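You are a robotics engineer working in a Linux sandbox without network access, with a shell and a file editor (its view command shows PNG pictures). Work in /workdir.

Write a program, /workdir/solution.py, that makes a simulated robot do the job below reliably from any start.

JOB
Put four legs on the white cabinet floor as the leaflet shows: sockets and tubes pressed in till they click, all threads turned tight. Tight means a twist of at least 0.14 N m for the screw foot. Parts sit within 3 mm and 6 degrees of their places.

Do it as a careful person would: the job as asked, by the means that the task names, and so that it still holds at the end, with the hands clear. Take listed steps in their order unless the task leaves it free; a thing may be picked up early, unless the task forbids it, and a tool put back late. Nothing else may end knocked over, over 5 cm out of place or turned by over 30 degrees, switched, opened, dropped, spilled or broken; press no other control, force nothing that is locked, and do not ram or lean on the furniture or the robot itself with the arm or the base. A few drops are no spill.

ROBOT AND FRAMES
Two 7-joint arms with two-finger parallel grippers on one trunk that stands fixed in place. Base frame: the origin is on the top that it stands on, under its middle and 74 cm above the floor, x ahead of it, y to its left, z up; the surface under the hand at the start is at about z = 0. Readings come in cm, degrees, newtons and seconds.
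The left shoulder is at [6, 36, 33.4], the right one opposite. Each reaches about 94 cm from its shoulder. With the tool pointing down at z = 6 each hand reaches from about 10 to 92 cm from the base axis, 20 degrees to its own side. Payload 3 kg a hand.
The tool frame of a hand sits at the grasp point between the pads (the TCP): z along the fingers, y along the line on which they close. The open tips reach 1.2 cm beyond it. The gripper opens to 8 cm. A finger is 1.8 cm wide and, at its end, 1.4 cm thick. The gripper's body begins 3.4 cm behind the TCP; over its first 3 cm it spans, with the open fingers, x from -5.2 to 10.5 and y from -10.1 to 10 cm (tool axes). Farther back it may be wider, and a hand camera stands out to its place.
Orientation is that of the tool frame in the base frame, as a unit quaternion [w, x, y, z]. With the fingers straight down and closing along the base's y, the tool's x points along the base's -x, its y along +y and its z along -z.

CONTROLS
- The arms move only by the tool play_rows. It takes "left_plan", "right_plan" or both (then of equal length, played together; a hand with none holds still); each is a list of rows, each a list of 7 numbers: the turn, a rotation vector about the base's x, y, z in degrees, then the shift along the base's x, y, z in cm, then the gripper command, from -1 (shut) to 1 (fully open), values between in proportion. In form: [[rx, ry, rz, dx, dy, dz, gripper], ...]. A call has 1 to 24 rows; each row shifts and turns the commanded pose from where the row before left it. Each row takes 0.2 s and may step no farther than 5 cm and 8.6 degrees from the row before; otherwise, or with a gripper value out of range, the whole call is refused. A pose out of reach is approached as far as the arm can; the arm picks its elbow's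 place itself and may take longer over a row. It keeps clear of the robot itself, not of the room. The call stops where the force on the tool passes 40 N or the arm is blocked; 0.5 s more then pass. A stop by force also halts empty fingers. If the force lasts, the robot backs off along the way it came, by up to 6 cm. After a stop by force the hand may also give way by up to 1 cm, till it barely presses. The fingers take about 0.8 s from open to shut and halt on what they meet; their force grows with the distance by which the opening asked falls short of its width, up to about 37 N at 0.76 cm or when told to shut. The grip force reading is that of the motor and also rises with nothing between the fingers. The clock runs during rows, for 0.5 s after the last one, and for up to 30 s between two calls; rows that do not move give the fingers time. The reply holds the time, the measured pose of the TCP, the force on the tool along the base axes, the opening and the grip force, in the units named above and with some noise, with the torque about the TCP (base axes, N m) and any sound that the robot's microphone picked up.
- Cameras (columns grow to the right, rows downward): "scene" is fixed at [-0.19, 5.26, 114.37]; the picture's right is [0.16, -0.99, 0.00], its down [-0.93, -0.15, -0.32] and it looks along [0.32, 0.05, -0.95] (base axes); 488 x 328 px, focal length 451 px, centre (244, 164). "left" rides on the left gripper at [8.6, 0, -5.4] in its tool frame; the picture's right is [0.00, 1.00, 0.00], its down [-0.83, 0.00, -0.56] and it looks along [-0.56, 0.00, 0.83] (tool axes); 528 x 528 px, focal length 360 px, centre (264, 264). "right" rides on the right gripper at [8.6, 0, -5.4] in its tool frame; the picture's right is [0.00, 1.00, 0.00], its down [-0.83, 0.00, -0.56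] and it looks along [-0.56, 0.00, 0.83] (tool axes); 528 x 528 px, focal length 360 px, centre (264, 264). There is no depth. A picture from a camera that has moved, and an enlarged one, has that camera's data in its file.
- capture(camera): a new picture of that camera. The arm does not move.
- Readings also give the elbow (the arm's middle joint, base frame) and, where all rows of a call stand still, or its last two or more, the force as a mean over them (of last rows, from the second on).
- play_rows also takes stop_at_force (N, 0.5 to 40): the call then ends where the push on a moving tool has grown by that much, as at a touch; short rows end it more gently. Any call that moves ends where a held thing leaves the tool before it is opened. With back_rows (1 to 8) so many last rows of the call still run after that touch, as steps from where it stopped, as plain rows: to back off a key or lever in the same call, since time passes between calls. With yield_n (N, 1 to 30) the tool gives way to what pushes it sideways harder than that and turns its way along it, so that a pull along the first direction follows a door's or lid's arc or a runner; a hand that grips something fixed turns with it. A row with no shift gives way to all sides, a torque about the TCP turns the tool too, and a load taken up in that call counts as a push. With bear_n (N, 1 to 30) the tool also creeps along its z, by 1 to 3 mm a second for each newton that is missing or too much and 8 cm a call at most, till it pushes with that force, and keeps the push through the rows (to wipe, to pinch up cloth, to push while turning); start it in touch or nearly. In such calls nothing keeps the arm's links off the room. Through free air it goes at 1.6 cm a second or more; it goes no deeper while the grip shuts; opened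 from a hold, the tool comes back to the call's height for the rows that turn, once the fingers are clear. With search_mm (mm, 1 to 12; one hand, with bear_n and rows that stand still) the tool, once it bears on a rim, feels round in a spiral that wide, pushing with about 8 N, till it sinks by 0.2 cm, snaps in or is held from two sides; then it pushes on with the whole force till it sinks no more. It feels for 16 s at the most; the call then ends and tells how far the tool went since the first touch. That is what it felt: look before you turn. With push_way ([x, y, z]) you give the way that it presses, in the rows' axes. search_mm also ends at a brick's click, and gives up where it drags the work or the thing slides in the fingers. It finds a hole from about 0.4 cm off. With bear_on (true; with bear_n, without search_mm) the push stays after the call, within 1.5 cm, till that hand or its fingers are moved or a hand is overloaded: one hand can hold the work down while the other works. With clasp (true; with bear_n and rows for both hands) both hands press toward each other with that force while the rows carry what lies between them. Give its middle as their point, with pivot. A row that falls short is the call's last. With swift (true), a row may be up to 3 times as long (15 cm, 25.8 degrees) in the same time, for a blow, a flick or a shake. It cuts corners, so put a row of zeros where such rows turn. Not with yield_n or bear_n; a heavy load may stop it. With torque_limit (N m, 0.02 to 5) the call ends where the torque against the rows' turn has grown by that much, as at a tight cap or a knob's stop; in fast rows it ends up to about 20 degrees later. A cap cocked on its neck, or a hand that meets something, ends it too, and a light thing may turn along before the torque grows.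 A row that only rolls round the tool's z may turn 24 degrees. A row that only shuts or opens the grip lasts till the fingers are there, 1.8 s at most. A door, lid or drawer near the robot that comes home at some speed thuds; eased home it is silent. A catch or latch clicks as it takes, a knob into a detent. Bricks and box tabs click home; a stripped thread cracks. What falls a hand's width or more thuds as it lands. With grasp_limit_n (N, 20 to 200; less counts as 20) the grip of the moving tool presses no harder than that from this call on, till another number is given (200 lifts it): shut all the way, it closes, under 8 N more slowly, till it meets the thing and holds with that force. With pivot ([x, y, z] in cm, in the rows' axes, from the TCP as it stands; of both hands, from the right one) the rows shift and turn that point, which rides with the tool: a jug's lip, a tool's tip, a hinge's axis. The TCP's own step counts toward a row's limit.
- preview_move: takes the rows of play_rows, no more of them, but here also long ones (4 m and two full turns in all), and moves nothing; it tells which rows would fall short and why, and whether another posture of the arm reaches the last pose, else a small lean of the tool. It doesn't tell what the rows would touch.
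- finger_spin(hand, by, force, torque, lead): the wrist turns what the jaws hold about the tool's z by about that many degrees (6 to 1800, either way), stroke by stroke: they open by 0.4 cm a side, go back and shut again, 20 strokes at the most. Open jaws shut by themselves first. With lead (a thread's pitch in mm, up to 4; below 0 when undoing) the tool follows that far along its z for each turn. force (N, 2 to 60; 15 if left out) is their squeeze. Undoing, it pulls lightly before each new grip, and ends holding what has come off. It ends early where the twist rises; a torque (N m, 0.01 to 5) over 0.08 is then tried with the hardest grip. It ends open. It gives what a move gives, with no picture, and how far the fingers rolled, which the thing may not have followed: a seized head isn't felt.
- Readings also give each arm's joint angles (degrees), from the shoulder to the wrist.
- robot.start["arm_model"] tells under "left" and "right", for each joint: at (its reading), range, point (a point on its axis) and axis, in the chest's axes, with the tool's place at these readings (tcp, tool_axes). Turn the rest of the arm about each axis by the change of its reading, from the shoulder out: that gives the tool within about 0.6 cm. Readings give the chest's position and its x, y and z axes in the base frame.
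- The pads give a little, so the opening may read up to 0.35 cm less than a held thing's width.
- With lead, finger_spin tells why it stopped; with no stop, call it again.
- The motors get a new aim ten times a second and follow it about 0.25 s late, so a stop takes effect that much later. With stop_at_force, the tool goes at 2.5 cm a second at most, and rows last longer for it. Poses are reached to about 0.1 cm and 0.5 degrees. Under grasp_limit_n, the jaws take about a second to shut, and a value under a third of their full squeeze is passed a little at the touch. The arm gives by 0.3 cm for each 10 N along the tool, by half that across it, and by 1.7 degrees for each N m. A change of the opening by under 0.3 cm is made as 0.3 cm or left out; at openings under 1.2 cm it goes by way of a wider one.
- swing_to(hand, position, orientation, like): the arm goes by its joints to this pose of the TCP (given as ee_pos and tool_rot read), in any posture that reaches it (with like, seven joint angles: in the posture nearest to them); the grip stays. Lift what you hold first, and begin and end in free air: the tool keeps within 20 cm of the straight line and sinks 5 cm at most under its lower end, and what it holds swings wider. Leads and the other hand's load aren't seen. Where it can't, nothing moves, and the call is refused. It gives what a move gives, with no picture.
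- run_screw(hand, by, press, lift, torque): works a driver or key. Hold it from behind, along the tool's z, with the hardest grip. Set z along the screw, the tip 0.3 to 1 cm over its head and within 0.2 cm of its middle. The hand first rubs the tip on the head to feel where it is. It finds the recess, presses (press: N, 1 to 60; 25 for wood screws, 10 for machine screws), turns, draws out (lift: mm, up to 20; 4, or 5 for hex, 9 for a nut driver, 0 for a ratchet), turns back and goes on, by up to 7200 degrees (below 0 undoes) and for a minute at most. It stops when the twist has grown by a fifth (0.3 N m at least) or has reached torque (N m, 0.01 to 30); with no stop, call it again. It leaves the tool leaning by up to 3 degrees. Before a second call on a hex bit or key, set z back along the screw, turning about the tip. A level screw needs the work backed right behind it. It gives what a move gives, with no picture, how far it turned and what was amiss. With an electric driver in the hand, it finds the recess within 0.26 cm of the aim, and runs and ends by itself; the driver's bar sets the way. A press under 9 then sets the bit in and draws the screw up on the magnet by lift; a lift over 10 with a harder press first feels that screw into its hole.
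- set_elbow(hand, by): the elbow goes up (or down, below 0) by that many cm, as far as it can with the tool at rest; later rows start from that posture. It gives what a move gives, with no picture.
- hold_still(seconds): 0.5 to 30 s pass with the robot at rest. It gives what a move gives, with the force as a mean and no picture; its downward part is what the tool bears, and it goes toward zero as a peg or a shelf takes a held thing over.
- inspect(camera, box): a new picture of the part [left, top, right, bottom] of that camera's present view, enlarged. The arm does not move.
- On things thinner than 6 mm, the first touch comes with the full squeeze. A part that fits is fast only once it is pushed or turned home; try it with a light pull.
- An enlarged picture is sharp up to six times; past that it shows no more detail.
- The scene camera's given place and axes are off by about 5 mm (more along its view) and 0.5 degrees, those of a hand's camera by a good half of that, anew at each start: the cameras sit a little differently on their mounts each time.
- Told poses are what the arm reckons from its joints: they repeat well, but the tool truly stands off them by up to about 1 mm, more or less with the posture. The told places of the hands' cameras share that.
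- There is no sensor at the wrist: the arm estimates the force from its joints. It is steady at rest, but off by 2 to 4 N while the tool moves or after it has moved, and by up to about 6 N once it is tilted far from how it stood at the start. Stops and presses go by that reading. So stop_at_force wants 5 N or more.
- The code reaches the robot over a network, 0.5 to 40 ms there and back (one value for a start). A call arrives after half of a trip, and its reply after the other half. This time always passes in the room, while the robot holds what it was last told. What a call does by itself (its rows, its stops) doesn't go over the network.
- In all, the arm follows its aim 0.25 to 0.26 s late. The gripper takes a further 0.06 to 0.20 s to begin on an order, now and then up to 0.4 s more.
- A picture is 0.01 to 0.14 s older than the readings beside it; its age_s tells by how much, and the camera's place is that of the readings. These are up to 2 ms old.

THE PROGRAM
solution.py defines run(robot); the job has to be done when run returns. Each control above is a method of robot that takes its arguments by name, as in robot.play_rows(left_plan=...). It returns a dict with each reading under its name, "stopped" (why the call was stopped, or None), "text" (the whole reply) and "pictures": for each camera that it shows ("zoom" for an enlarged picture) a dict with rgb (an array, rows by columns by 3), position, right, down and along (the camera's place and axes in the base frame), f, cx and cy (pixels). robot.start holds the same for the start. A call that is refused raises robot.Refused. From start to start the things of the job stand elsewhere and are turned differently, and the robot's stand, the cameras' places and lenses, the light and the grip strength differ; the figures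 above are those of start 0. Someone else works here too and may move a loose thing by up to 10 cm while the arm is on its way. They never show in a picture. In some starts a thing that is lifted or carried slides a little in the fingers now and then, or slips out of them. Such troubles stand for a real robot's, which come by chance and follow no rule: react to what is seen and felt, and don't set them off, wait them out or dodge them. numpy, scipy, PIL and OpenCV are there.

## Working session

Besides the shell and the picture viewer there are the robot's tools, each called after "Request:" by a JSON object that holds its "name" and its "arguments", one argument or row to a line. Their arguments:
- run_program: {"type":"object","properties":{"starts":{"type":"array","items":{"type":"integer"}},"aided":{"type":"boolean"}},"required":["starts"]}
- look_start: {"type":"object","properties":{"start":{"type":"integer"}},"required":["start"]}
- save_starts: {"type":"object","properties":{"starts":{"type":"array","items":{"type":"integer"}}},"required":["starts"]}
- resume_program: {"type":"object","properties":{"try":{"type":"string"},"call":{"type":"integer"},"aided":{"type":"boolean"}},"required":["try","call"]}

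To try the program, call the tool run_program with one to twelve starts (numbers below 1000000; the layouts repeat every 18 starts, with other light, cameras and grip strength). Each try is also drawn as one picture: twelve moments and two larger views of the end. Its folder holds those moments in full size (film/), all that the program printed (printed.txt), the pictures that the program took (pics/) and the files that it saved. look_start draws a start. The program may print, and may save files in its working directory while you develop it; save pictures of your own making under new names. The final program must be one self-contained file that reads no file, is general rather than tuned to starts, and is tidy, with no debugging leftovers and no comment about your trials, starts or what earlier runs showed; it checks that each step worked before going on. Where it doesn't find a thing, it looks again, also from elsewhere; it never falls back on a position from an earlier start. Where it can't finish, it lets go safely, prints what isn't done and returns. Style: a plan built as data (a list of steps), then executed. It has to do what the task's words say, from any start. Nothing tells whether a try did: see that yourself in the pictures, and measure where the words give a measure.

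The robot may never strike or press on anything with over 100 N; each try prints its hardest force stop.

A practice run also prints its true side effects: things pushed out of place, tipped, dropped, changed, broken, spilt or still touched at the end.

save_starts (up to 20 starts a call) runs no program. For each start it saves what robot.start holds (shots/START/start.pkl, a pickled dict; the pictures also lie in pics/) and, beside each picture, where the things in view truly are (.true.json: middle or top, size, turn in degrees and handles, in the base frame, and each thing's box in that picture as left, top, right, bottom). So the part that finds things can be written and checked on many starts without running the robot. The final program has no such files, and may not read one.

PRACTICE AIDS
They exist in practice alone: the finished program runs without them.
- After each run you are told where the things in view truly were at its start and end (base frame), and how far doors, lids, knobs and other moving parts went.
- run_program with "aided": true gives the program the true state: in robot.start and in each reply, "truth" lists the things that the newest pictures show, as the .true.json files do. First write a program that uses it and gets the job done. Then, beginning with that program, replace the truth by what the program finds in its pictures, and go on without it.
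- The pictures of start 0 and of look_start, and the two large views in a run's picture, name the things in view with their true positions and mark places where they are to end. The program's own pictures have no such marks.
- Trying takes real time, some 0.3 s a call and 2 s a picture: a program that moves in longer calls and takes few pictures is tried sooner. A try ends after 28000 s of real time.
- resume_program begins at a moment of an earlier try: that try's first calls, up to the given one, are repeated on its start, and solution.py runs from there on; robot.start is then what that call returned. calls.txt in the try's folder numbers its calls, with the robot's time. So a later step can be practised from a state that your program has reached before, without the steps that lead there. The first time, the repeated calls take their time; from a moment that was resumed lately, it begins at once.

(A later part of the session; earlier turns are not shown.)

```bash
cd /workdir && cat src/i_skills.py
```

```text
# --------------------------------------------------------------------------------------------
# Taking a part and putting it down
# --------------------------------------------------------------------------------------------

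AWKWARD = 9.0       # a grasp that costs more is weighed against laying the part down anew
DETOUR = 5.0        # what it costs to do so
SKEWS = (-40, -20, 20, 40)


def cheapest(grasps):
    return min(filter(None, grasps), default=None,
               key=lambda grasp: grasp.cost + DETOUR * (not grasp.fitting))


def choose_grasp(space, parts, kind, places):
    """The best grasp for fitting one of some parts, or else for laying one down in the open."""
    options = list(itertools.product(space.arms, parts))
    direct = cheapest(plan_grasp(space, arm, part, places) for arm, part in options if part.kind is kind)
    if direct and direct.cost < AWKWARD:
        return direct
    for skews in ((0,), SKEWS):
        aside = cheapest(plan_grasp(space, arm, part, *resting_places(space, arm, part), skews, False)
                         for arm, part in options if part.kind is TUBE or skews is not SKEWS)
        if direct or aside:
            return cheapest([direct, aside])
    return None


def next_grasp(space, kind, places):
    """A grasp on what lies on the place, else on a part of the kind, else on what hems one in."""
    def within(gap, points):
        return [part for part in space.loose() if clearance(part.solids(), points).min() < gap]

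    spare = len(LEG_PLACES) - sum(part.fitted and part.kind is kind for part in space.parts)
    wanted = sorted(space.loose([kind]), key=lambda part: -part.quality)[:spare]
    if not wanted:
        raise Setback(f'no {kind.name} was found')
    groups = [within(1.0, place_points(places[0], kind.points)) or wanted,
              within(3.5, place_points(wanted[0].pose, kind.points))]
    for parts in groups:
        grasp = choose_grasp(space, parts, kind, places)
        if grasp:
            return grasp
    raise Setback(f'no {kind.name} lies so that it can be grasped')


def reach_for(space, kind, places):
    """Choose a part, make sure of how it lies, and bring an open hand before it."""
    grasp = next_grasp(space, kind, places)
    part, views = grasp.part, look_closely(space, grasp.arm, grasp.part)
    recognise(space, part, views)
    for _ in range(3):
        grasp = choose_grasp(space, [part], kind, places)
        if not grasp:
            break
        space.travel(grasp.arm, grasp.posture)
        grasp.arm.open_to(8)
        views = views[-2:] + [take_view(space, grasp.arm)]
        if recognise(space, part, views):
            return grasp
    raise Setback(f'no grasp was found for the {part.kind.name} as it lies')


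def draw_back(arm, opening):
    """Open the fingers and draw them back along themselves."""
    arm.open_to(opening)
    arm.load = None
    arm.move(backed_off(arm.tool, STAND_OFF), stop_at_force=15)


def pick_up(space, grasp):
    arm, part = grasp.arm, grasp.part
    goal = part.pose @ grasp.tool
    arm.move(backed_off(goal, STAND_OFF - 1))
    arm.open_to(grasp.opening)
    if not arm.move(goal, stop_at_force=10):
        arm.settle_at(goal, within=0.08)
    if arm.is_at(goal, 0.5):
        arm.open_to(0)
    if abs(arm.opening - grasp.width) > 0.45:
        space.misses.append(goal)
        draw_back(arm, grasp.opening)
        raise Setback(f'the fingers did not close on the {part.kind.name} as planned')
    arm.load, arm.hold, arm.gripped = part, grasp.hold, grasp.hold
    arm.move(shifted(arm.tool, LIFT * UP), stop_at_force=20)
    if arm.opening < EMPTY_OPENING:
        space.misses.append(goal)
    arm.check_load()


def carry(space, arm, targets, costs=0.0):
    """Bring the load above the best of some poses, and give that pose."""
    for _ in range(4):
        found = plan_release(space, arm, arm.load, arm.hold, arm.opening, targets, costs)
        if not found:
            break
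        space.travel(arm, found[2])
        if look_at_load(space, arm) < 0.7:
            return found[1]
    raise Setback(f'the {arm.load.kind.name} cannot be put down as it is held')


def holding_at(arm, target, height):
    """The tool's pose that has the load some cm above a pose."""
    return shifted(target, height * UP) @ np.linalg.inv(arm.hold)


def lay_aside(space, arm):
    """Lay the load down where there is room all round it."""
    target = carry(space, arm, *resting_places(space, arm, arm.load))
    arm.move(holding_at(arm, target, 1.5))
    arm.move(holding_at(arm, target, -0.3), pace=0.2, stop_at_force=5)
    arm.check_load()
    draw_back(arm, arm.opening + LET_GO)


# --------------------------------------------------------------------------------------------
# Fitting a part
# --------------------------------------------------------------------------------------------

def offsets_from(places, where):
    """How far a pose is aside of a place and above it, and turned against the nearest one."""
    shift = where[:3, 3] - places[0, :3, 3]
    turned = np.linalg.norm(difference(places, where)[1], axis=1).min()
    return np.linalg.norm(shift[:2]), shift[2], tilt_of(where) if len(places) > 2 else turned


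def stands_in(places, part):
    """Whether a part has gone into its place, be it fast or not."""
    aside, above, turned = offsets_from(places, part.pose)
    return aside < 0.6 and -0.6 < above < part.kind.loose + 0.45 and turned < 10


def clicked(arm):
    return any('snap' in sound or 'click' in sound for sound in arm.sounds)


def put_in(space, arm, places):
    """Put the load into its place, feeling for the hole, and push it home if it will go."""
    part, kind = arm.load, arm.load.kind
    for _ in range(3):
        target = carry(space, arm, places)
        for _ in range(3):
            arm.move(holding_at(arm, target, kind.entry + 0.7))
            if look_at_load(space, arm) < 0.2:
                break
        arm.settle_at(holding_at(arm, target, kind.entry + 0.5))
        arm.sounds.clear()
        arm.move(holding_at(arm, target, kind.loose - 0.3), pace=0.25, stop_at_force=6)
        arm.check_load()
        arm.play(np.zeros((3, 6)), bear_n=kind.push, search_mm=4, push_way=[0, 0, -1])
        arm.check_load()
        part.fitted = kind is not FOOT and clicked(arm)
        if not part.fitted:
            look_at_load(space, arm)
        if part.fitted or stands_in(places, part):
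            draw_back(arm, arm.opening + LET_GO)
            part.pose = shifted(target, 0 if part.fitted else kind.loose * UP)
            return part
        arm.move(shifted(arm.tool, (kind.entry + 2) * UP), stop_at_force=15)
        arm.check_load()
    raise Setback(f'the {kind.name} did not go into its place')


def stand_over(space, part, places):
    """Bring a hand, fingers down, above a part that stands in its place, and look at it."""
    top = places[0, :3, 3] + (part.kind.loose + part.kind.points[:, 2].max()) * UP
    tools = pose(top + (STAND_OFF - 1) * UP, tool_rotation(SPINS[::3]))
    for arm in sorted(space.arms, key=lambda arm: -arm.chain.side * top[1]):
        found = space.best_posture(arm, tools, onward=[shifted(tools, -STAND_OFF * UP)])
        if found:
            break
    else:
        raise Setback(f'no hand can be brought over the {part.kind.name}')
    space.travel(arm, found[2][0])
    arm.open_to(8)
    check_in_place(space, part, places, [take_view(space, arm)])
    return arm


def upright(tool):
    """The nearest rotation to the tool's that has the fingers straight down."""
    return frame_from(-UP, tool[:3, 0])[:, [1, 2, 0]]


def check_in_place(space, part, places, views):
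    part.pose, part.quality = fit(part, views, space.things(but=part), STANDING_DOUBT, by_colour=False)
    if part.quality < BORNE_OUT or not stands_in(places, part):
        raise Setback(f'the {part.kind.name} was not seen standing in its place')


def press_home(space, part, places):
    """Press on a part's rim with the fingertips, harder each time, till it clicks."""
    arm = stand_over(space, part, places)
    radius, rim = part.kind.mouths[0]
    above = pose(places[0, :3, 3] + (rim + 3) * UP, upright(arm.tool))
    arm.open_to(2 * radius - 0.7)
    arm.sounds.clear()
    for pace in (0.12, 0.25, 0.4):
        arm.settle_at(above, within=0.08)
        arm.move(shifted(above, -2.5 * UP), pace=0.3, stop_at_force=6)
        arm.move(shifted(arm.tool, -2.4 * UP), pace=pace)
        arm.move(above)
        if clicked(arm):
            break
    arm.move(shifted(above, 4 * UP))
    if not clicked(arm):
        raise Setback(f'the {part.kind.name} did not click')
    part.pose, part.fitted = nearest_place(places, part), True


def nearest_place(places, part):
    return places[np.argmin(np.linalg.norm(difference(places, part.pose)[1], axis=1))]


def screw_tight(space, part, places):
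    """Turn a foot down by its head till the twist rises, and see that it is right down.

    The elbow wanders as the wrist works, so the arm takes its stand anew between rounds.
    """
    width, head, _ = part.kind.grips[0]
    for _ in range(5):
        arm = stand_over(space, part, places)
        above = np.clip(offsets_from(places, part.pose)[1], 0, part.kind.loose)
        goal = pose(places[0, :3, 3] + (head + PAD_MIDDLE + above) * UP, upright(arm.tool))
        arm.open_to(width + 2)
        if not arm.move(goal, stop_at_force=10):
            arm.settle_at(goal)
        tight = arm.is_at(goal) and 'rose to the torque' in arm.call(
            'finger_spin', hand=arm.name, by=540, lead=10 * THREAD_PITCH, torque=TIGHTENING_TORQUE)['text']
        part.pose = shifted(part.pose, np.clip((arm.tool - goal)[2, 3], -above, 0) * UP)
        draw_back(arm, width + 2.5)
        if tight:
            break
    check_in_place(space, part, places, [take_view(space, arm)])
    if not tight or offsets_from(places, part.pose)[1] > 0.45:
        raise Setback('the foot has not been turned right down and tight')
    part.pose, part.fitted = nearest_place(places, part), True


def fit_part(space, kind, leg, fasten):
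    """Bring a part of some kind to a leg, unless one stands there already, and make it fast."""
    places = homes(space, kind, leg)
    part = next((part for part in space.loose([kind]) if stands_in(places, part)), None)
    for _ in range(0 if part else 5):
        grasp = reach_for(space, kind, places)
        pick_up(space, grasp)
        if grasp.fitting:
            part = put_in(space, grasp.arm, places)
            break
        lay_aside(space, grasp.arm)
    if not part:
        raise Setback(f'no {kind.name} came to lie so that it can be fitted')
    if not part.fitted:
        fasten(space, part, places)
```

```bash
cd /workdir && cat src/a_geometry.py src/b_kit.py src/c_body.py
```

```text
"""Put four legs (socket, tube, screw foot) on the white cabinet floor.

The hand cameras find the floor by its holes and the loose parts by their outlines. Every
grasp and every path is planned against that picture of the table, and every step is checked
by sight, sound or touch before the next one begins.

Lengths are in cm and angles in degrees. A pose is a 4 x 4 matrix in the base frame.
"""
import functools
import itertools
from dataclasses import dataclass, field

import cv2
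import numpy as np
from scipy.optimize import least_squares
from scipy.sparse.csgraph import dijkstra
from scipy.spatial.distance import cdist
from scipy.spatial.transform import Rotation


class Setback(Exception):
    """A step did not work out; it may be tried again after a fresh look."""


# --------------------------------------------------------------------------------------------
# Geometry
# --------------------------------------------------------------------------------------------

X, Y, UP = np.eye(3)
TOOL_DOWN = np.diag([-1.0, 1.0, -1.0])


def unit(vectors):
    return vectors / np.maximum(np.linalg.norm(vectors, axis=-1, keepdims=True), 1e-9)


def turn(axis, degrees):
    """Rotation matrices about a unit axis, one for each angle."""
    angle = np.radians(degrees)[..., None, None]
    cross = np.cross(np.eye(3), axis)
    return np.eye(3) + np.sin(angle) * cross + (1 - np.cos(angle)) * (cross @ cross)


def pose(position=(0, 0, 0), rotation=np.eye(3)):
    position = np.asarray(position, float)
    result = np.zeros(np.broadcast_shapes(position.shape[:-1], rotation.shape[:-2]) + (4, 4))
    result[..., :3, :3], result[..., :3, 3], result[..., 3, 3] = rotation, position, 1
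    return result


def nudge(six):
    """The pose given by a shift (cm) and a rotation vector (radians)."""
    return pose(six[:3], Rotation.from_rotvec(six[3:]).as_matrix())


def shifted(poses, shift):
    return pose(poses[..., :3, 3] + shift, poses[..., :3, :3])


def place_points(poses, points):
    return points @ np.swapaxes(poses[..., :3, :3], -1, -2) + poses[..., None, :3, 3]


def difference(start, end):
    """Shift (cm) and rotation vector (degrees) that lead from one pose to another."""
    rotation = end[..., :3, :3] @ np.swapaxes(start[..., :3, :3], -1, -2)
    return (end[..., :3, 3] - start[..., :3, 3],
            Rotation.from_matrix(rotation).as_rotvec(degrees=True))


def angle_between(a, b):
    return np.degrees(np.arccos(np.clip(np.sum(unit(a) * unit(b), axis=-1), -1, 1)))


def tilt_of(poses):
    return angle_between(poses[..., :3, 2], UP)


def frame_from(first, second):
    """The rotation whose x is the first direction and whose y lies toward the second."""
    x = unit(first)
    z = unit(np.cross(x, second))
    return np.stack(np.broadcast_arrays(x, np.cross(z, x), z), axis=-1)


def tool_rotation(yaw=0.0, pitch=0.0, roll=0.0):
    """Fingers down, then leaning; at a positive pitch the camera's side of the hand is up."""
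    return turn(UP, yaw) @ turn(X, roll) @ turn(Y, pitch) @ TOOL_DOWN


class Solid:
    """A box with rounded upright edges; fully rounded, it is a cylinder."""

    def __init__(self, where, half, rounding=0.0):
        self.pose, self.half, self.rounding = where, np.asarray(half, float), rounding
        reach = np.abs(where[:3, :3]) @ self.half
        self.low, self.high = where[:3, 3] - reach, where[:3, 3] + reach

    def moved(self, by):
        return Solid(by @ self.pose, self.half, self.rounding)

    def distance(self, points):
        x, y, z = (np.abs((points - self.pose[:3, 3]) @ self.pose[:3, :3]) - self.half).T
        x, y = x + self.rounding, y + self.rounding
        side = (np.hypot(np.maximum(x, 0), np.maximum(y, 0))
                + np.minimum(np.maximum(x, y), 0) - self.rounding)
        return (np.hypot(np.maximum(side, 0), np.maximum(z, 0))
                + np.minimum(np.maximum(side, z), 0)).T

    def blocks(self, points, eye):
        """Whether the solid stands between each point and an eye."""
        start = self.pose[:3, :3].T @ (points - self.pose[:3, 3]).T
        way = self.pose[:3, :3].T @ (eye - points).T + 1e-9
        middles, spans = -start / way, np.abs((self.half[:, None] - 0.03) / way)
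        enter, leave = (middles - spans).max(0, initial=0), (middles + spans).min(0, initial=1)
        nearest = np.clip(-np.sum(start[:2] * way[:2], 0) / np.sum(way[:2] ** 2, 0), enter, leave)
        radius = np.hypot(*self.half[:2] - self.rounding) + self.rounding - 0.03
        return (enter < leave) & (np.hypot(*start[:2] + nearest * way[:2]) < radius)

    def outline(self, spacing):
        """Points round the cross-section and their outward normals, in the solid's frame."""
        inner = self.half[:2] - self.rounding
        count = max(2, round(self.rounding * np.pi / 2 / spacing))
        corner = (np.arange(count) + 0.5) * 90 / count
        points, normals = [], []
        for quarter, sign in enumerate(([1, 1], [-1, 1], [-1, -1], [1, -1])):
            arc = turn(UP, 90 * quarter + corner)[:, :2, 0]
            if self.rounding:
                points.append(inner * sign + self.rounding * arc)
                normals.append(arc)
            out, along = turn(UP, 90.0 * quarter)[:2, :2].T
            steps = int(np.ceil(2 * inner[1 - quarter % 2] / spacing))
            offsets = ((np.arange(steps) + 0.5) * 2 / max(steps, 1) - 1) * inner[1 - quarter % 2]
            points.append(out * self.half[:2] + offsets[:, None] * along)
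            normals.append(np.tile(out, (steps, 1)))
        return [np.pad(np.concatenate(rows), ((0, 0), (0, 1))) for rows in (points, normals)]

    def rims(self, spacing=0.5):
        """Points round both end faces: enough to span the solid."""
        ring = (self.outline(spacing)[0] if self.rounding else
                np.array([[1, 1, 0], [1, -1, 0], [-1, 1, 0], [-1, -1, 0]]) * self.half)
        return place_points(self.pose, np.concatenate([ring + UP * self.half, ring - UP * self.half]))

    def skin(self, spacing):
        """Points all over the surface of a plain box."""
        steps = [np.linspace(-1, 1, int(np.ceil(2 * h / spacing)) + 1) for h in self.half]
        grid = np.array(list(itertools.product(*steps)))
        return place_points(self.pose, grid[np.abs(grid).max(1) == 1] * self.half)


def box(xs, ys, zs, rounding=0.0):
    spans = np.array([xs, ys, zs], float)
    return Solid(pose(spans.mean(1)), np.abs(spans[:, 1] - spans[:, 0]) / 2, rounding)


def cylinder(radius, zs, x=0.0, y=0.0):
    return box((x - radius, x + radius), (y - radius, y + radius), zs, radius)


def clearance(solids, points, reach=4.0):
    """Distance of each point from the nearest solid, counted up to the reach."""
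    flat = points.reshape(-1, 3)
    gaps = np.full(len(flat), float(reach))
    x, y, z = np.ascontiguousarray(flat.T)
    low, high = flat.min(0) - reach, flat.max(0) + reach
    for solid in solids:
        if (solid.low > high).any() or (solid.high < low).any():
            continue
        (x0, y0, z0), (x1, y1, z1) = solid.low - reach, solid.high + reach
        near = np.flatnonzero((x > x0) & (x < x1) & (y > y0) & (y < y1) & (z > z0) & (z < z1))
        gaps[near] = np.minimum(gaps[near], solid.distance(flat[near]))
    return gaps.reshape(points.shape[:-1])


def ball_gaps(points, centres, radii):
    """Distance of each point from the nearest of some balls."""
    squared = (np.sum(points ** 2, -1)[..., :, None] + np.sum(centres ** 2, -1)[..., None, :]
               - 2 * points @ np.swapaxes(centres, -1, -2))
    return (np.sqrt(np.maximum(squared, 0)) - radii).min(-1)



# --------------------------------------------------------------------------------------------
# The kit
# --------------------------------------------------------------------------------------------

EDGE_SPACING = 0.3


@dataclass(eq=False)
class Kind:
    """The shape of a part. Its origin is its middle; z points up once it is fitted."""
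    name: str
    solids: list
    mouths: list = field(default_factory=list)      # (radius, z) of rims round its hollows
    bore: float = 0.0       # radius of a hole right through it
    ribs: list = field(default_factory=list)        # in the fingers' way, but hard to see
    grips: list = field(default_factory=list)       # (width, z, cost) where the pads may hold it
    pinches: list = field(default_factory=list)     # (width, z, radius) for holding it end to end
    rests: tuple = ()       # tilts about its x at which it lies still on a flat top
    round: bool = True      # it fits at any turn about its z; else at two, half a turn apart
    seat: float = 0.0       # height of its middle over the floor's top when it is home
    entry: float = 0.0      # it meets the mouth of its place this far above home
    loose: float = 0.0      # and slides in without force until this far above home
    push: float = 0.0       # N with which the hand bears on it as it goes in

    def __post_init__(self):
        self.points = np.concatenate([solid.rims(1.0) for solid in self.solids])
        self.edges = [edges_of(solid) for solid in self.solids]
        self.edges += [edges_of(cylinder(radius, (z - 0.01, z)))[:, -1:] for radius, z in self.mouths]


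def edges_of(solid):
    """Rings round a solid from end to end, as points and the normals of its side there."""
    ring, normals = solid.outline(EDGE_SPACING)
    heights = np.linspace(-1, 1, int(2 * solid.half[2] / EDGE_SPACING) + 2) * solid.half[2]
    order = np.argsort(np.arctan2(ring[:, 1], ring[:, 0]))
    points = ring[order] + heights[:, None, None] * UP + solid.pose[:3, 3]
    return np.stack(np.broadcast_arrays(points, normals[order]))


def socket_rib(angle):
    slope = pose((2.2, 0, 0), turn(Y, 50.0))
    return box((-1.1, 1.1), (-0.15, 0.15), (-0.4, 0.4)).moved(pose(rotation=turn(UP, angle)) @ slope)


SOCKET = Kind('socket',
              [box((-4.16, 4.16), (-2.65, 2.65), (-1.05, -0.59), 0.8), cylinder(1.95, (-0.59, 2.0)),
               cylinder(0.46, (-2.07, -1.07), x=3.2), cylinder(0.46, (-2.07, -1.07), x=-3.2)],
              mouths=[(1.5, 2.0)], ribs=[socket_rib(a) for a in (25.0, -25.0, 155.0, -155.0)],
              grips=[(3.9, 0.9, 0), (3.9, 1.4, 0.4), (3.9, 1.8, 1.5)], pinches=[(3.05, 0.5, 1.7)],
              rests=(0, 25, 104, 180), round=False,
              seat=1.07, entry=1.0, loose=0.12, push=30)
TUBE = Kind('tube', [cylinder(1.72, (-1.92, 4.05)), cylinder(1.5, (-4.04, -1.92))],
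            mouths=[(1.08, 4.06), (1.0, -4.0)], bore=1.08,
            grips=[(3.4, z, abs(z - 1) / 5) for z in (-1, 0, 1, 2, 3.1)] + [(3.0, -3.2, 1)],
            rests=(0, 90, 180), seat=5.0, entry=2.25, loose=0.12, push=30)
FOOT = Kind('foot', [cylinder(2.52, (0.86, 2.25)), cylinder(1.02, (-2.21, 0.86))],
            mouths=[(2.0, 2.26)], grips=[(5.1, 1.5, 0), (2.0, -0.7, 0.3), (2.0, -1.4, 0.8)],
            rests=(0, 64, 90, 180), seat=8.42, entry=3.0, loose=1.2, push=9)
KINDS = (SOCKET, TUBE, FOOT)
THREAD_PITCH = 0.3
TIGHTENING_TORQUE = 0.35    # N m: over the 0.14 asked for by more than the reading's doubt

LEAFLET = Kind('leaflet', [
    box((-0.1, 0.1), (-21, 21), (-28.2, 0)).moved(pose((0, 0, 26.5), turn(Y, lean)))
    for lean in (20.0, -20.0)] + [box((-9.7, 9.7), (-21, 21), (-0.1, 0.2))])

# The floor's frame has its origin in the middle of its top face.
FLOOR_HEIGHT = 3.3
LEGS = {'far right': np.array([7.5, -11.5, 0]), 'far left': np.array([7.5, 11.5, 0]),
        'near left': np.array([-7.5, 11.5, 0]), 'near right': np.array([-7.5, -11.5, 0])}
LEG_PLACES = np.array(list(LEGS.values()))
HOLES = np.concatenate([LEG_PLACES - 3.2 * X, LEG_PLACES + 3.2 * X])
HOLE_RADIUS = 0.48
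FLOOR = box((-13.2, 13.2), (-16.5, 16.5), (-9, 0))
BOARD = box((-14.7, 18.3), (-43, 43), (-9, -1.8))
HOLDERS = [box((x - length / 2, x + length / 2), (y - width / 2, y + width / 2), (-1.8, top))
           for x, length, width, top in ((-5.7, 9, 4.2, -0.5), (4.3, 4.6, 4.6, -0.6), (13, 4.2, 4.2, 0.2))
           for y in (-35, -24.5, 24.5, 35)]
BRACKETS = [box((x * 10.2, x * 14.2), (y * 13.5, y * 17.5), (-1.8, -0.7))
            for x in (-1, 1) for y in (-1, 1)]


@dataclass(eq=False)
class Part:
    kind: Kind
    pose: np.ndarray
    fitted: bool = False    # it stands in its place on the floor
    quality: float = 0.0    # how well the pictures bear out its pose

    @property
    def middle(self):
        return self.pose[:3, 3]

    def solids(self):
        return [solid.moved(self.pose) for solid in self.kind.solids + self.kind.ribs]

# --------------------------------------------------------------------------------------------
# The robot's body
# --------------------------------------------------------------------------------------------

TABLE = box((-200, 200), (-200, 200), (-50, 0))
CAMERA_POST = [cylinder(4.8, (0, 10)), box((-16, 2), (-3, 3), (0, 60)),
               box((-16, 12), (-8, 8), (60, 130))]
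CAMERA_MOUNT = pose((8.6, 0, -5.4), np.array([Y, unit(np.array([-0.827, 0, -0.562])),
                                              unit(np.array([-0.562, 0, 0.827]))]).T)
PALM = np.concatenate([
    box((-2.1, 2.1), (-10.1, 10.1), (-11, -3.4)).skin(2.3),
    box((-5.2, -2.9), (-1.7, 1.7), (-8.3, -4.5)).skin(2.0),
    box((-1.5, 1.5), (-1.2, 1.2), (-2.4, 0)).moved(CAMERA_MOUNT).skin(1.6),
    np.linspace((3, 0, -9), (8, 0, -7), 4)])
FINGERTIP = np.array([(x * (0.9 if z < 1.1 else 0.55), y, z) for x in (-1, -0.5, 0, 0.5, 1)
                      for y in (0, 0.7, 1.4) for z in (1.2, 0.85, 0.15, -0.6)])
FINGER_SHANK = np.array([(x, y, z) for x in (-1.1, 0, 1.1) for y, z in (
    (1.8, -1.4), (2.4, -2.4), (2.4, -3.3), (1.1, -1.5), (0.9, -2.4))])
HAND_OUTLINE = np.concatenate([PALM[::3], np.linspace((0, -5.4, 1), (0, 5.4, 1), 5)])
HAND_BALLS = np.array([(0, y, -7, 4.2) for y in np.linspace(-7.5, 7.5, 5)]
                      + [(0, y, -1, 2.6) for y in np.linspace(-4.5, 4.5, 4)]
                      + [(-3.5, 0, -6.4, 3), (5, 0, -8, 2.5), (9.2, 0, -6.6, 2.5)])
PAD_MIDDLE = 0.3            # how far the pads' middle lies beyond the TCP
EMPTY_OPENING = 1.4         # no part is as thin as this


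def finger_solids(opening):
    return [solid for side in (-1, 1) for solid in (
        box((-0.95, 0.95), side * (opening / 2 + np.array([0, 1.5])), (-0.7, 1.25)),
        box((-1.15, 1.15), side * (opening / 2 + np.array([0.6, 2.0])), (-1.6, -0.6)),
        box((-1.2, 1.2), side * (opening / 2 + np.array([0.9, 2.6])), (-3.5, -1.6)))]


def finger_points(opening):
    """Points on both fingers in the tool frame, for one opening or for many."""
    finger = np.concatenate([FINGERTIP, FINGER_SHANK]) + np.multiply.outer(opening, Y / 2)[..., None, :]
    return np.concatenate([finger, finger * [1, -1, 1]], axis=-2)


def base_solids(shoulder):
    """The fixed foot of an arm."""
    solids = [cylinder(7.5, (0, 6)), cylinder(6.6, (6, 14)), box((-15.5, 1), (-9.6, 9.6), (0, 1.5)),
              box((-15.5, 0), (-8.4, 8.4), (0, 5)), box((-15.5, 0), (-7.2, 7.2), (0, 11))]
    return [solid.moved(pose(shoulder * [1, 1, 0])) for solid in solids]


class Chain:
    """Kinematics and bulk of one arm."""

    # Its balls: up to the elbow, up to the wrist, from the shoulder on, from the wrist on.
    TRUNK, LIMB, MOVING, WRIST = slice(17), slice(26), slice(8, None), slice(26, None)

    def __init__(self, model, chest):
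        self.low, self.high = np.array(model['range']).T
        self.axes, self.points = unit(np.array(model['axis'])), np.array(model['point']) + chest
        rotation = Rotation.from_matrix(np.array(model['tool_axes']).T).as_matrix()
        self.tool = pose(np.array(model['tcp']) + chest, rotation)
        self.tool, self.points, axes = self.forward(-np.array(model['at']))
        self.axes = np.round(axes)
        self.shoulder = self.points[1]
        self.side = np.sign(self.shoulder[1])

    def forward(self, joints):
        """The tool's pose, and a point on each joint's axis with that axis."""
        rotation, shift, points, axes = np.eye(3), np.zeros(joints.shape[:-1] + (3,)), [], []
        for index, (point, axis) in enumerate(zip(self.points, self.axes)):
            points.append(rotation @ point + shift)
            rotation = rotation @ turn(axis, joints[..., index])
            axes.append(rotation @ axis)
            shift = points[-1] - rotation @ point
        return pose(shift, rotation) @ self.tool, np.stack(points, -2), np.stack(axes, -2)

    def margin(self, joints):
        return np.minimum(joints - self.low, self.high - joints)

    def postures(self, tools, step=8.0, least_margin=5.0):
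        """Joint angles that reach each tool pose, and the index of the pose that each reaches.

        With the last joint given, the wrist's place fixes the elbow's angle, and the forearm
        has to stand at a right angle to the sixth axis: that leaves four closed-form answers.
        """
        spins = np.arange(self.low[6] + least_margin + 1, self.high[6] - least_margin, step)
        which, last = (grid.ravel() for grid in np.meshgrid(np.arange(len(tools)), spins))
        hand = tools[which] @ np.linalg.inv(self.tool)
        link6 = hand[:, :3, :3] @ turn(self.axes[6], -last)
        flange = place_points(hand, self.points[6:])[:, 0]
        span = flange + link6 @ (self.points[5] - self.points[6]) - self.shoulder
        upper, lower = self.points[3] - self.shoulder, self.points[5] - self.points[3]
        cosine = ((np.sum(span ** 2, 1) - upper @ upper - lower @ lower)
                  / (2 * np.linalg.norm(upper) * np.linalg.norm(lower)))
        elbow = np.degrees(np.arccos(np.clip(cosine, -1, 1))) + angle_between(upper, lower)
        bend = turn(self.axes[3], elbow)
        rest_span, rest_forearm = upper + bend @ lower, bend @ UP
        sixth = link6 @ self.axes[5]
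        frame = frame_from(span, sixth)
        along = np.sum(unit(rest_span) * rest_forearm, 1)
        across = -along * np.sum(sixth * frame[..., 0], 1) / np.sum(sixth * frame[..., 1], 1)
        aside = 1 - along ** 2 - across ** 2
        found = []
        for sign, lean in itertools.product((1, -1), repeat=2):
            local = np.stack([along, across, sign * np.sqrt(np.maximum(aside, 0))], 1)
            forearm = np.einsum('nij,nj->ni', frame, local)
            arm = frame_from(span, forearm) @ np.swapaxes(frame_from(rest_span, rest_forearm), 1, 2)
            wrist = np.swapaxes(arm @ bend, 1, 2) @ link6
            joints = np.degrees(np.stack([
                np.arctan2(lean * arm[:, 1, 2], lean * arm[:, 0, 2]),
                lean * np.arccos(np.clip(arm[:, 2, 2], -1, 1)),
                np.arctan2(lean * arm[:, 2, 1], -lean * arm[:, 2, 0]), np.zeros(len(arm)),
                np.arctan2(-wrist[:, 0, 1], wrist[:, 1, 1]),
                np.arctan2(-wrist[:, 2, 0], wrist[:, 2, 2]), np.zeros(len(arm))], 1)) * self.axes.sum(1)
            joints[:, 3], joints[:, 6] = elbow, last
            good = (np.abs(cosine) < 1) & (aside > 0) & (self.margin(joints).min(1) > least_margin)
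            found.append((joints[good], which[good]))
        return [np.concatenate(column) for column in zip(*found)]

    def jacobian(self, joints):
        tool, points, axes = self.forward(joints)
        levers = np.cross(axes, tool[..., None, :3, 3] - points) / 40
        return tool, np.swapaxes(np.concatenate([levers, axes], -1), -1, -2)

    def follow(self, joints, goals, steps=6):
        """The postures that straight rows lead through, and how far they end from the goals."""
        start = self.forward(joints)[0]
        shift, rotation = difference(start, goals)
        path = []
        for share in np.minimum(np.arange(1, steps + 2) / steps, 1):
            turned = Rotation.from_rotvec(share * rotation, degrees=True).as_matrix()
            tool, jacobian = self.jacobian(joints)
            to_go = difference(tool, pose(start[:, :3, 3] + share * shift, turned @ start[:, :3, :3]))
            error = np.concatenate([to_go[0] / 40, np.radians(to_go[1])], 1)[..., None]
            flipped = np.swapaxes(jacobian, 1, 2)
            change = flipped @ np.linalg.solve(jacobian @ flipped + 1e-4 * np.eye(6), error)
            joints = joints + np.degrees(change[..., 0])
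            path.append(joints)
        return np.stack(path, 1), np.linalg.norm(difference(self.forward(joints)[0], goals)[0], axis=1)

    def balls(self, joints):
        """The tool's pose, and centres and radii of balls that cover the links."""
        tool, points, axes = self.forward(joints)
        shoulder, upper_end, elbow, wrist = (points[..., i, :] for i in (1, 2, 3, 5))
        forearm = axes[..., 4, :] * self.axes[4, 2]
        plate = -self.side * axes[..., 5, :] * self.axes[5, 1]
        tcp, sideways, ahead = (tool[..., :3, i] for i in (3, 1, 2))
        links = [
            (shoulder - 18 * UP, shoulder - 5 * UP, 5.8, 4),
            (shoulder - 7 * axes[..., 1, :], shoulder + 7 * axes[..., 1, :], 6.2, 4),
            (0.8 * shoulder + 0.2 * upper_end, 0.25 * shoulder + 0.75 * upper_end, 6.3, 5),
            (elbow - 5.5 * axes[..., 3, :], elbow + 5.5 * axes[..., 3, :], 6.2, 4),
            (wrist - 33 * forearm, wrist - 22 * forearm, 6.2, 3),
            (wrist - 19 * forearm + 3 * plate, wrist - 4 * forearm + 8 * plate, 5.0, 6),
            (wrist - plate, wrist + 7.5 * plate, 5.6, 3),
            (tcp - 24.5 * ahead, tcp - 13 * ahead, 4.9, 4),
            (tcp - 12.5 * ahead - 7.5 * sideways, tcp - 12.5 * ahead + 7.5 * sideways, 2.4, 6)]
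        centres = np.concatenate([np.linspace(a, b, count, axis=-2) for a, b, _, count in links], -2)
        return tool, centres, np.repeat([link[2] for link in links], [link[3] for link in links])
```

```bash
cd /workdir && cat src/d_arm.py
```

```text
class Arm:
    """One arm with its hand and camera: its latest readings and its plain moves."""

    def __init__(self, robot, name):
        self.robot, self.name = robot, name
        self.chain = Chain(robot.start['arm_model'][name], np.array(robot.start['chest position']))
        self.base = base_solids(self.chain.shoulder)
        self.camera_error = np.eye(4)
        self.white = None       # the colour that its camera gives to the floor
        self.grip = 1.0
        self.load = None        # the part in the fingers
        self.hold = None        # its pose in the tool frame
        self.gripped = None     # the same as it was grasped, or as it was after its last slide
        self.sounds = []
        self.trail = []         # postures that it has swung through
        self.refused = []       # postures that it would not swing to
        self.read(robot.start)

    def read(self, reply):
        w, x, y, z = reply[self.name + '_tool_rot']
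        self.tool = pose(reply[self.name + '_ee_pos'], Rotation.from_quat([x, y, z, w]).as_matrix())
        self.joints = np.array(reply[self.name + '_joint angles'])
        self.force = np.array(reply[self.name + '_ft_force'])
        self.opening = reply[self.name + '_opening']
        self.sounds += [line for line in reply.get('text', '').splitlines() if line.startswith('heard')]
        if self.load:
            self.load.pose = self.tool @ self.hold
        return reply

    def call(self, control, **arguments):
        try:
            return self.read(getattr(self.robot, control)(**arguments))
        except self.robot.Refused as refusal:
            raise Setback(f'the {self.name} arm refused to move: {refusal}') from None

    def play(self, steps, **options):
        """Play rows of a turn and a shift each; tell why they stopped, if they did."""
        rows = [[*map(float, step), float(self.grip)] for step in steps]
        for first in range(0, len(rows), 24):
            options[self.name + '_plan'] = rows[first:first + 24]
            stopped = self.call('play_rows', **options)['stopped']
            if stopped:
                return stopped
        return None

    def move(self, goal, pace=2.0, **options):
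        """Go straight to a pose, by so many cm a row."""
        shift, rotation = difference(self.tool, goal)
        count = int(max(np.linalg.norm(shift) / pace, np.linalg.norm(rotation) / 6)) + 1
        return self.play([np.concatenate([rotation, shift]) / count] * count, **options)

    def is_at(self, goal, within=0.4):
        shift, rotation = difference(self.tool, goal)
        return np.linalg.norm(shift) < within and np.linalg.norm(rotation) < 8 * within

    def settle_at(self, goal, within=0.04):
        """Work off what friction in the joints has left of a move."""
        for _ in range(3):
            if self.is_at(goal, within) or self.move(goal):
                break

    def open_to(self, width):
        self.grip = np.clip(width / 4 - 1, -1, 1)
        self.play(np.zeros((1, 6)))

    def swing(self, joints):
        """Go to a posture by the joints, unless the arm refuses that way."""
        goal = self.chain.forward(joints)[0]
        x, y, z, w = Rotation.from_matrix(goal[:3, :3]).as_quat().tolist()
        try:
            reply = self.robot.swing_to(hand=self.name, position=goal[:3, 3].tolist(),
                                        orientation=[w, x, y, z], like=joints.tolist())
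        except self.robot.Refused:
            return False
        self.trail.append(self.joints)
        self.read(reply)
        self.check_load()
        if not self.is_at(goal, 1.5):
            raise Setback(f'the {self.name} arm was stopped on its way: {reply["stopped"]}')
        return True

    def hop_to(self, posture):
        """Swing along a line in joint space, in hops that bulge too little for the arm to seek
        its own way. The answer tells whether the arm has kept to that line up to its end."""
        for _ in range(20):
            line = np.linspace(self.joints, posture, 25)
            places = self.chain.forward(line)[0][:, :3, 3]
            ends = [end for end in (24, 18, 13, 9, 6, 3) if is_direct(places[:end + 1])] or [1]
            reach = next((end for end in ends if self.swing(line[end])), None)
            if not reach or np.abs(self.joints - line[reach]).max() > 20:
                self.refused.append(line[reach or ends[-1]])
                break
            if reach == 24:
                return True
        return False

    def check_load(self):
        if self.load and self.opening < EMPTY_OPENING:
            lost, self.load = self.load, None
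            raise Setback(f'the {lost.kind.name} slipped out of the fingers')

    def hand_points(self):
        """Points on the hand and on its load, in the tool frame."""
        load = [place_points(self.hold, self.load.kind.points)] if self.load else []
        return np.concatenate([PALM, finger_points(self.opening), *load])

    def bulk(self, joints):
        """Centres and radii of balls that cover the links and the hand."""
        tool, centres, radii = self.chain.balls(joints)
        return (np.concatenate([centres, place_points(tool, HAND_BALLS[:, :3])]),
                np.concatenate([radii, HAND_BALLS[:, 3]]))


# --------------------------------------------------------------------------------------------
# Moving without touching anything
# --------------------------------------------------------------------------------------------

BOUNDS = [box((-200, 200), (-200, -88), (0, 200)), box((100, 200), (-200, 200), (0, 200)),
          box((-200, -38), (-200, 200), (0, 200))]
TRAVEL_MARGIN = 2.0
WAYS_OUT = 4 * unit(np.array([way for way in itertools.product((-1, 0, 1), repeat=3) if any(way)]))
PARKED = np.array([0.0, -32, 0, 105, 0, 75, 0])


class Workspace:
    """All that stands on the table, and the ways through it."""

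    def __init__(self, robot):
        self.arms = [Arm(robot, name) for name in ('left', 'right')]
        self.floor = None       # the floor's pose, once it has been found
        self.bench = TABLE
        self.furniture = []     # floor, board, holders and leaflet
        self.leaflet = []
        self.screen = None      # it stands along the bench's left edge
        self.parts = []
        self.misses = []        # tool poses at which a grasp has failed
        self.random = np.random.default_rng(0)

    def other(self, arm):
        return self.arms[arm is self.arms[0]]

    def loose(self, kinds=KINDS):
        return [part for part in self.parts if part.kind in kinds and not part.fitted]

    def things(self, but=None):
        loads = [but] + [arm.load for arm in self.arms]
        return self.furniture + [solid for part in self.parts if part not in loads
                                 for solid in part.solids()]

    def obstacles(self, but=None):
        bases = [solid for arm in self.arms for solid in arm.base]
        return [TABLE, self.screen, *BOUNDS, *CAMERA_POST, *bases, *self.things(but)]

    def body_room(self, arm, joints, other_joints=PARKED, swinging=True):
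        """How much more room the links have, and the hand beside the robot, than they need.

        The robot's own guard stops a few cm short of its body, and swings keep off the post.
        """
        other = self.other(arm)
        tool, centres, radii = arm.chain.balls(joints)
        hand, other_arm = place_points(tool, HAND_OUTLINE), other.bulk(other_joints)
        (links, sizes), (wrist, girths), trunk, limb = (
            (centres[..., span, :], radii[span])
            for span in (Chain.MOVING, Chain.WRIST, Chain.TRUNK, Chain.LIMB))
        gaps = [clearance(self.obstacles(), links, reach=10) - sizes - 1,
                clearance(CAMERA_POST, links, reach=12) - sizes - (3.3 if swinging else 1),
                clearance(arm.base + other.base, links, reach=12) - sizes - 3.2,
                clearance(arm.base + CAMERA_POST, hand, reach=6) - 3,
                clearance(other.base, hand, reach=7) - 4.4,
                ball_gaps(links, *other_arm) - sizes - 3.2,
                ball_gaps(hand, *other_arm) - 4.6,
                ball_gaps(hand, *limb) - 4,
                ball_gaps(wrist, *trunk) - girths - 3.2]
        if swinging and arm.refused:
            gaps.append(np.abs(joints[..., None, :] - arm.refused).max(-1) / 4 - 2)
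        return np.min([gap.min(-1) for gap in gaps], axis=0)

    def travel_room(self, arm, joints):
        """The spare room of the hand and of the body, for swinging through each posture."""
        hand = place_points(arm.chain.forward(joints)[0], arm.hand_points())
        return np.stack([clearance(self.obstacles(), hand).min(-1) - TRAVEL_MARGIN,
                         self.body_room(arm, joints, self.other(arm).joints)], -1)

    @staticmethod
    def strain(arm, joints):
        """A cost for postures near a joint's end, stretched, leaning back or with a low elbow."""
        tight = np.maximum(0, 1 - arm.chain.margin(joints) / 25)
        elbow_height = arm.chain.forward(joints)[1][..., 3, 2]
        return (3 * np.sum(tight ** 2, -1) + np.maximum(0, 55 - joints[..., 3]) / 12
                + np.maximum(0, -50 - joints[..., 1]) / 12 + np.maximum(0, 50 - elbow_height) / 25)

    def best_posture(self, arm, tools, costs=0.0, onward=()):
        """The cheapest way to reach one of the tool poses and to go straight on from there.

        Each entry of `onward` holds, for each tool pose, a pose to go to from it. The answer
        is the cost, the index of the pose, and the postures at it and at each onward pose.
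        """
        if not len(tools):
            return None
        joints, which = arm.chain.postures(tools, step=8.0 if len(tools) < 30 else 16.0)
        away = np.abs(joints - arm.joints)
        total = (np.broadcast_to(costs, len(tools))[which] + self.strain(arm, joints)
                 + (away.max(1) + away.mean(1)) / 250)
        order = np.argsort(total)[:640]
        for batch in np.split(order, [40, 160]):
            room = self.body_room(arm, joints[batch]) if len(batch) else batch
            batch, room = batch[room > 0][:40], room[room > 0][:40]
            if not len(batch):
                continue
            stops, cost = [joints[batch]], total[batch]
            for goals in onward:
                path, miss = arm.chain.follow(stops[0], goals[which[batch]])
                fine = (miss < 0.1) & (arm.chain.margin(path).min((1, 2)) > 4)
                on_the_way = self.body_room(arm, path[:, 1::2], swinging=False).min(1)
                room = np.minimum(room, np.where(fine, on_the_way, -1))
                cost = cost + (self.strain(arm, path).max(1) / 2
                               + np.abs(path[:, -1] - stops[0]).max(1) / 60)
                stops.append(path[:, -1])
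            cost = np.where(room > 0, cost + np.maximum(0, 2 - room) / 1.5, np.inf)
            best = np.argmin(cost)
            if np.isfinite(cost[best]):
                return cost[best], which[batch[best]], [stop[best] for stop in stops]
        return None

    def free_stretch(self, arm, start, end, least):
        """The postures from a start toward an end, as far as they are free."""
        line = np.linspace(start, end, int(np.abs(end - start).max() / 2) + 3)
        free = np.all(self.travel_room(arm, line) >= least, axis=1)
        return line[:np.argmin(np.append(free, False))]

    def shortest_way(self, arm, nodes, least):
        """The shortest free path from the first posture to the second by way of the others."""
        places = arm.chain.forward(nodes)[0][:, :3, 3]
        lengths, free = cdist(nodes, nodes) + 2 * cdist(places, places) + 25, set()
        while True:
            distance, before = dijkstra(lengths, indices=0, return_predecessors=True)
            if np.isinf(distance[1]):
                return None
            path = [1]
            while path[0]:
                path.insert(0, before[path[0]])
            for a, b in set(zip(path, path[1:])) - free:
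                if not np.array_equal(self.free_stretch(arm, nodes[a], nodes[b], least)[-1:], nodes[[b]]):
                    lengths[a, b] = lengths[b, a] = 0
                    break
                free.add((a, b))
            else:
                return nodes[path[1:]]

    def explore(self, arm, ends, least):
        """Grow a tree of free moves from each end; give the postures by which they join."""
        trees = [[[end]] for end in ends]
        for attempt in range(1200):
            trees.reverse()
            target = ends[attempt // 2 % 2] + self.random.normal(size=7) * (25 + attempt / 10)
            target = np.clip(target, arm.chain.low + 5, arm.chain.high - 5)
            branches = []
            for tree in trees:
                nearest = tree[np.argmin(cdist([target], [branch[-1] for branch in tree]))]
                stretch = self.free_stretch(arm, nearest[-1], target, least)
                if len(stretch) < 3:
                    break
                if branches and np.array_equal(stretch[-1], target):
                    return np.array(branches[0][1:] + nearest[1:])
                target = stretch[min(len(stretch) - 2, 20)]
                tree.append(nearest + [target])
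                branches.append(tree[-1])
        return np.zeros((0, 7))

    def route(self, arm, goal):
        """Postures that lead to the goal: straight, over the top, or wherever there is a way."""
        chain, ends = arm.chain, np.array([arm.joints, goal])
        least = np.minimum(0, self.travel_room(arm, ends).min(0) - 0.2)
        tools = chain.forward(ends)[0]
        raised = [chain.follow(ends, shifted(tools, height * UP))[0][:, -1] for height in (6, 14, 26)]
        nodes = np.clip(np.vstack(raised + arm.trail[-8:]), chain.low + 5, chain.high - 5)
        nodes = np.concatenate([ends, nodes[np.all(self.travel_room(arm, nodes) >= least, axis=1)]])
        for _ in range(3):
            way = self.shortest_way(arm, nodes, least)
            if way is not None:
                return way
            nodes = np.concatenate([nodes, self.explore(arm, ends, np.minimum(0, least + 0.15))])
        raise Setback(f'no free way was found for the {arm.name} arm')

    def ease(self, arm):
        """While the arm is too cramped to swing, shift the hand toward where it has more room."""
        for _ in range(4):
            now = self.travel_room(arm, arm.joints)
            if now[1] > -0.2:
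                break
            goals = shifted(arm.tool, WAYS_OUT)
            path, miss = arm.chain.follow(np.tile(arm.joints, (len(goals), 1)), goals)
            hand, body = self.travel_room(arm, path).T
            fine = ((miss < 0.1) & (arm.chain.margin(path[:, -1]).min(1) > 2)
                    & (hand.min(0) > min(0, now[0] - 0.2)) & (body[-1] > now[1]))
            if not fine.any():
                break
            arm.move(goals[np.argmax(np.where(fine, body[-1], -np.inf))], stop_at_force=15)

    def travel(self, arm, goal):
        """Swing to a posture, by another way if the arm refuses one."""
        if goal is not PARKED:
            self.park(self.other(arm))
        for _ in range(4):
            self.ease(arm)
            if all(arm.hop_to(posture) for posture in self.route(arm, goal)):
                return
        raise Setback(f'the {arm.name} arm refused the ways that were planned')

    def aim_camera(self, arm, eyes, target, costs=0.0, rolls=np.arange(0.0, 360, 30)):
        """Bring the hand's camera to one of some places, looking at the target, if it can be."""
        upright = frame_from(target - eyes, X + 0.1 * Y)[:, None, :, [1, 2, 0]]
        tools = pose(eyes[:, None], upright @ turn(UP, rolls)) @ np.linalg.inv(CAMERA_MOUNT)
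        costs = np.repeat(np.broadcast_to(costs, len(eyes)), len(rolls))
        tools = tools.reshape(-1, 4, 4)
        free = clearance(self.obstacles(), place_points(tools, arm.hand_points())).min(1) > 3
        found = self.best_posture(arm, tools[free], costs[free])
        if found:
            self.travel(arm, found[2][0])
        return bool(found)

    def park(self, arm):
        """Hold the hand high up at the arm's own side, where it waits while the other works."""
        if np.abs(arm.joints - PARKED).max() > 10:
            self.travel(arm, PARKED)


def screen_at(y):
    return box((-200, 200), (y, 200), (0, 200))


def is_direct(places):
    chord = np.linspace(places[0], places[-1], len(places))
    return (np.linalg.norm(places - chord, axis=1).max() < 12
            and places[:, 2].min() > min(places[0, 2], places[-1, 2]) - 3)
```

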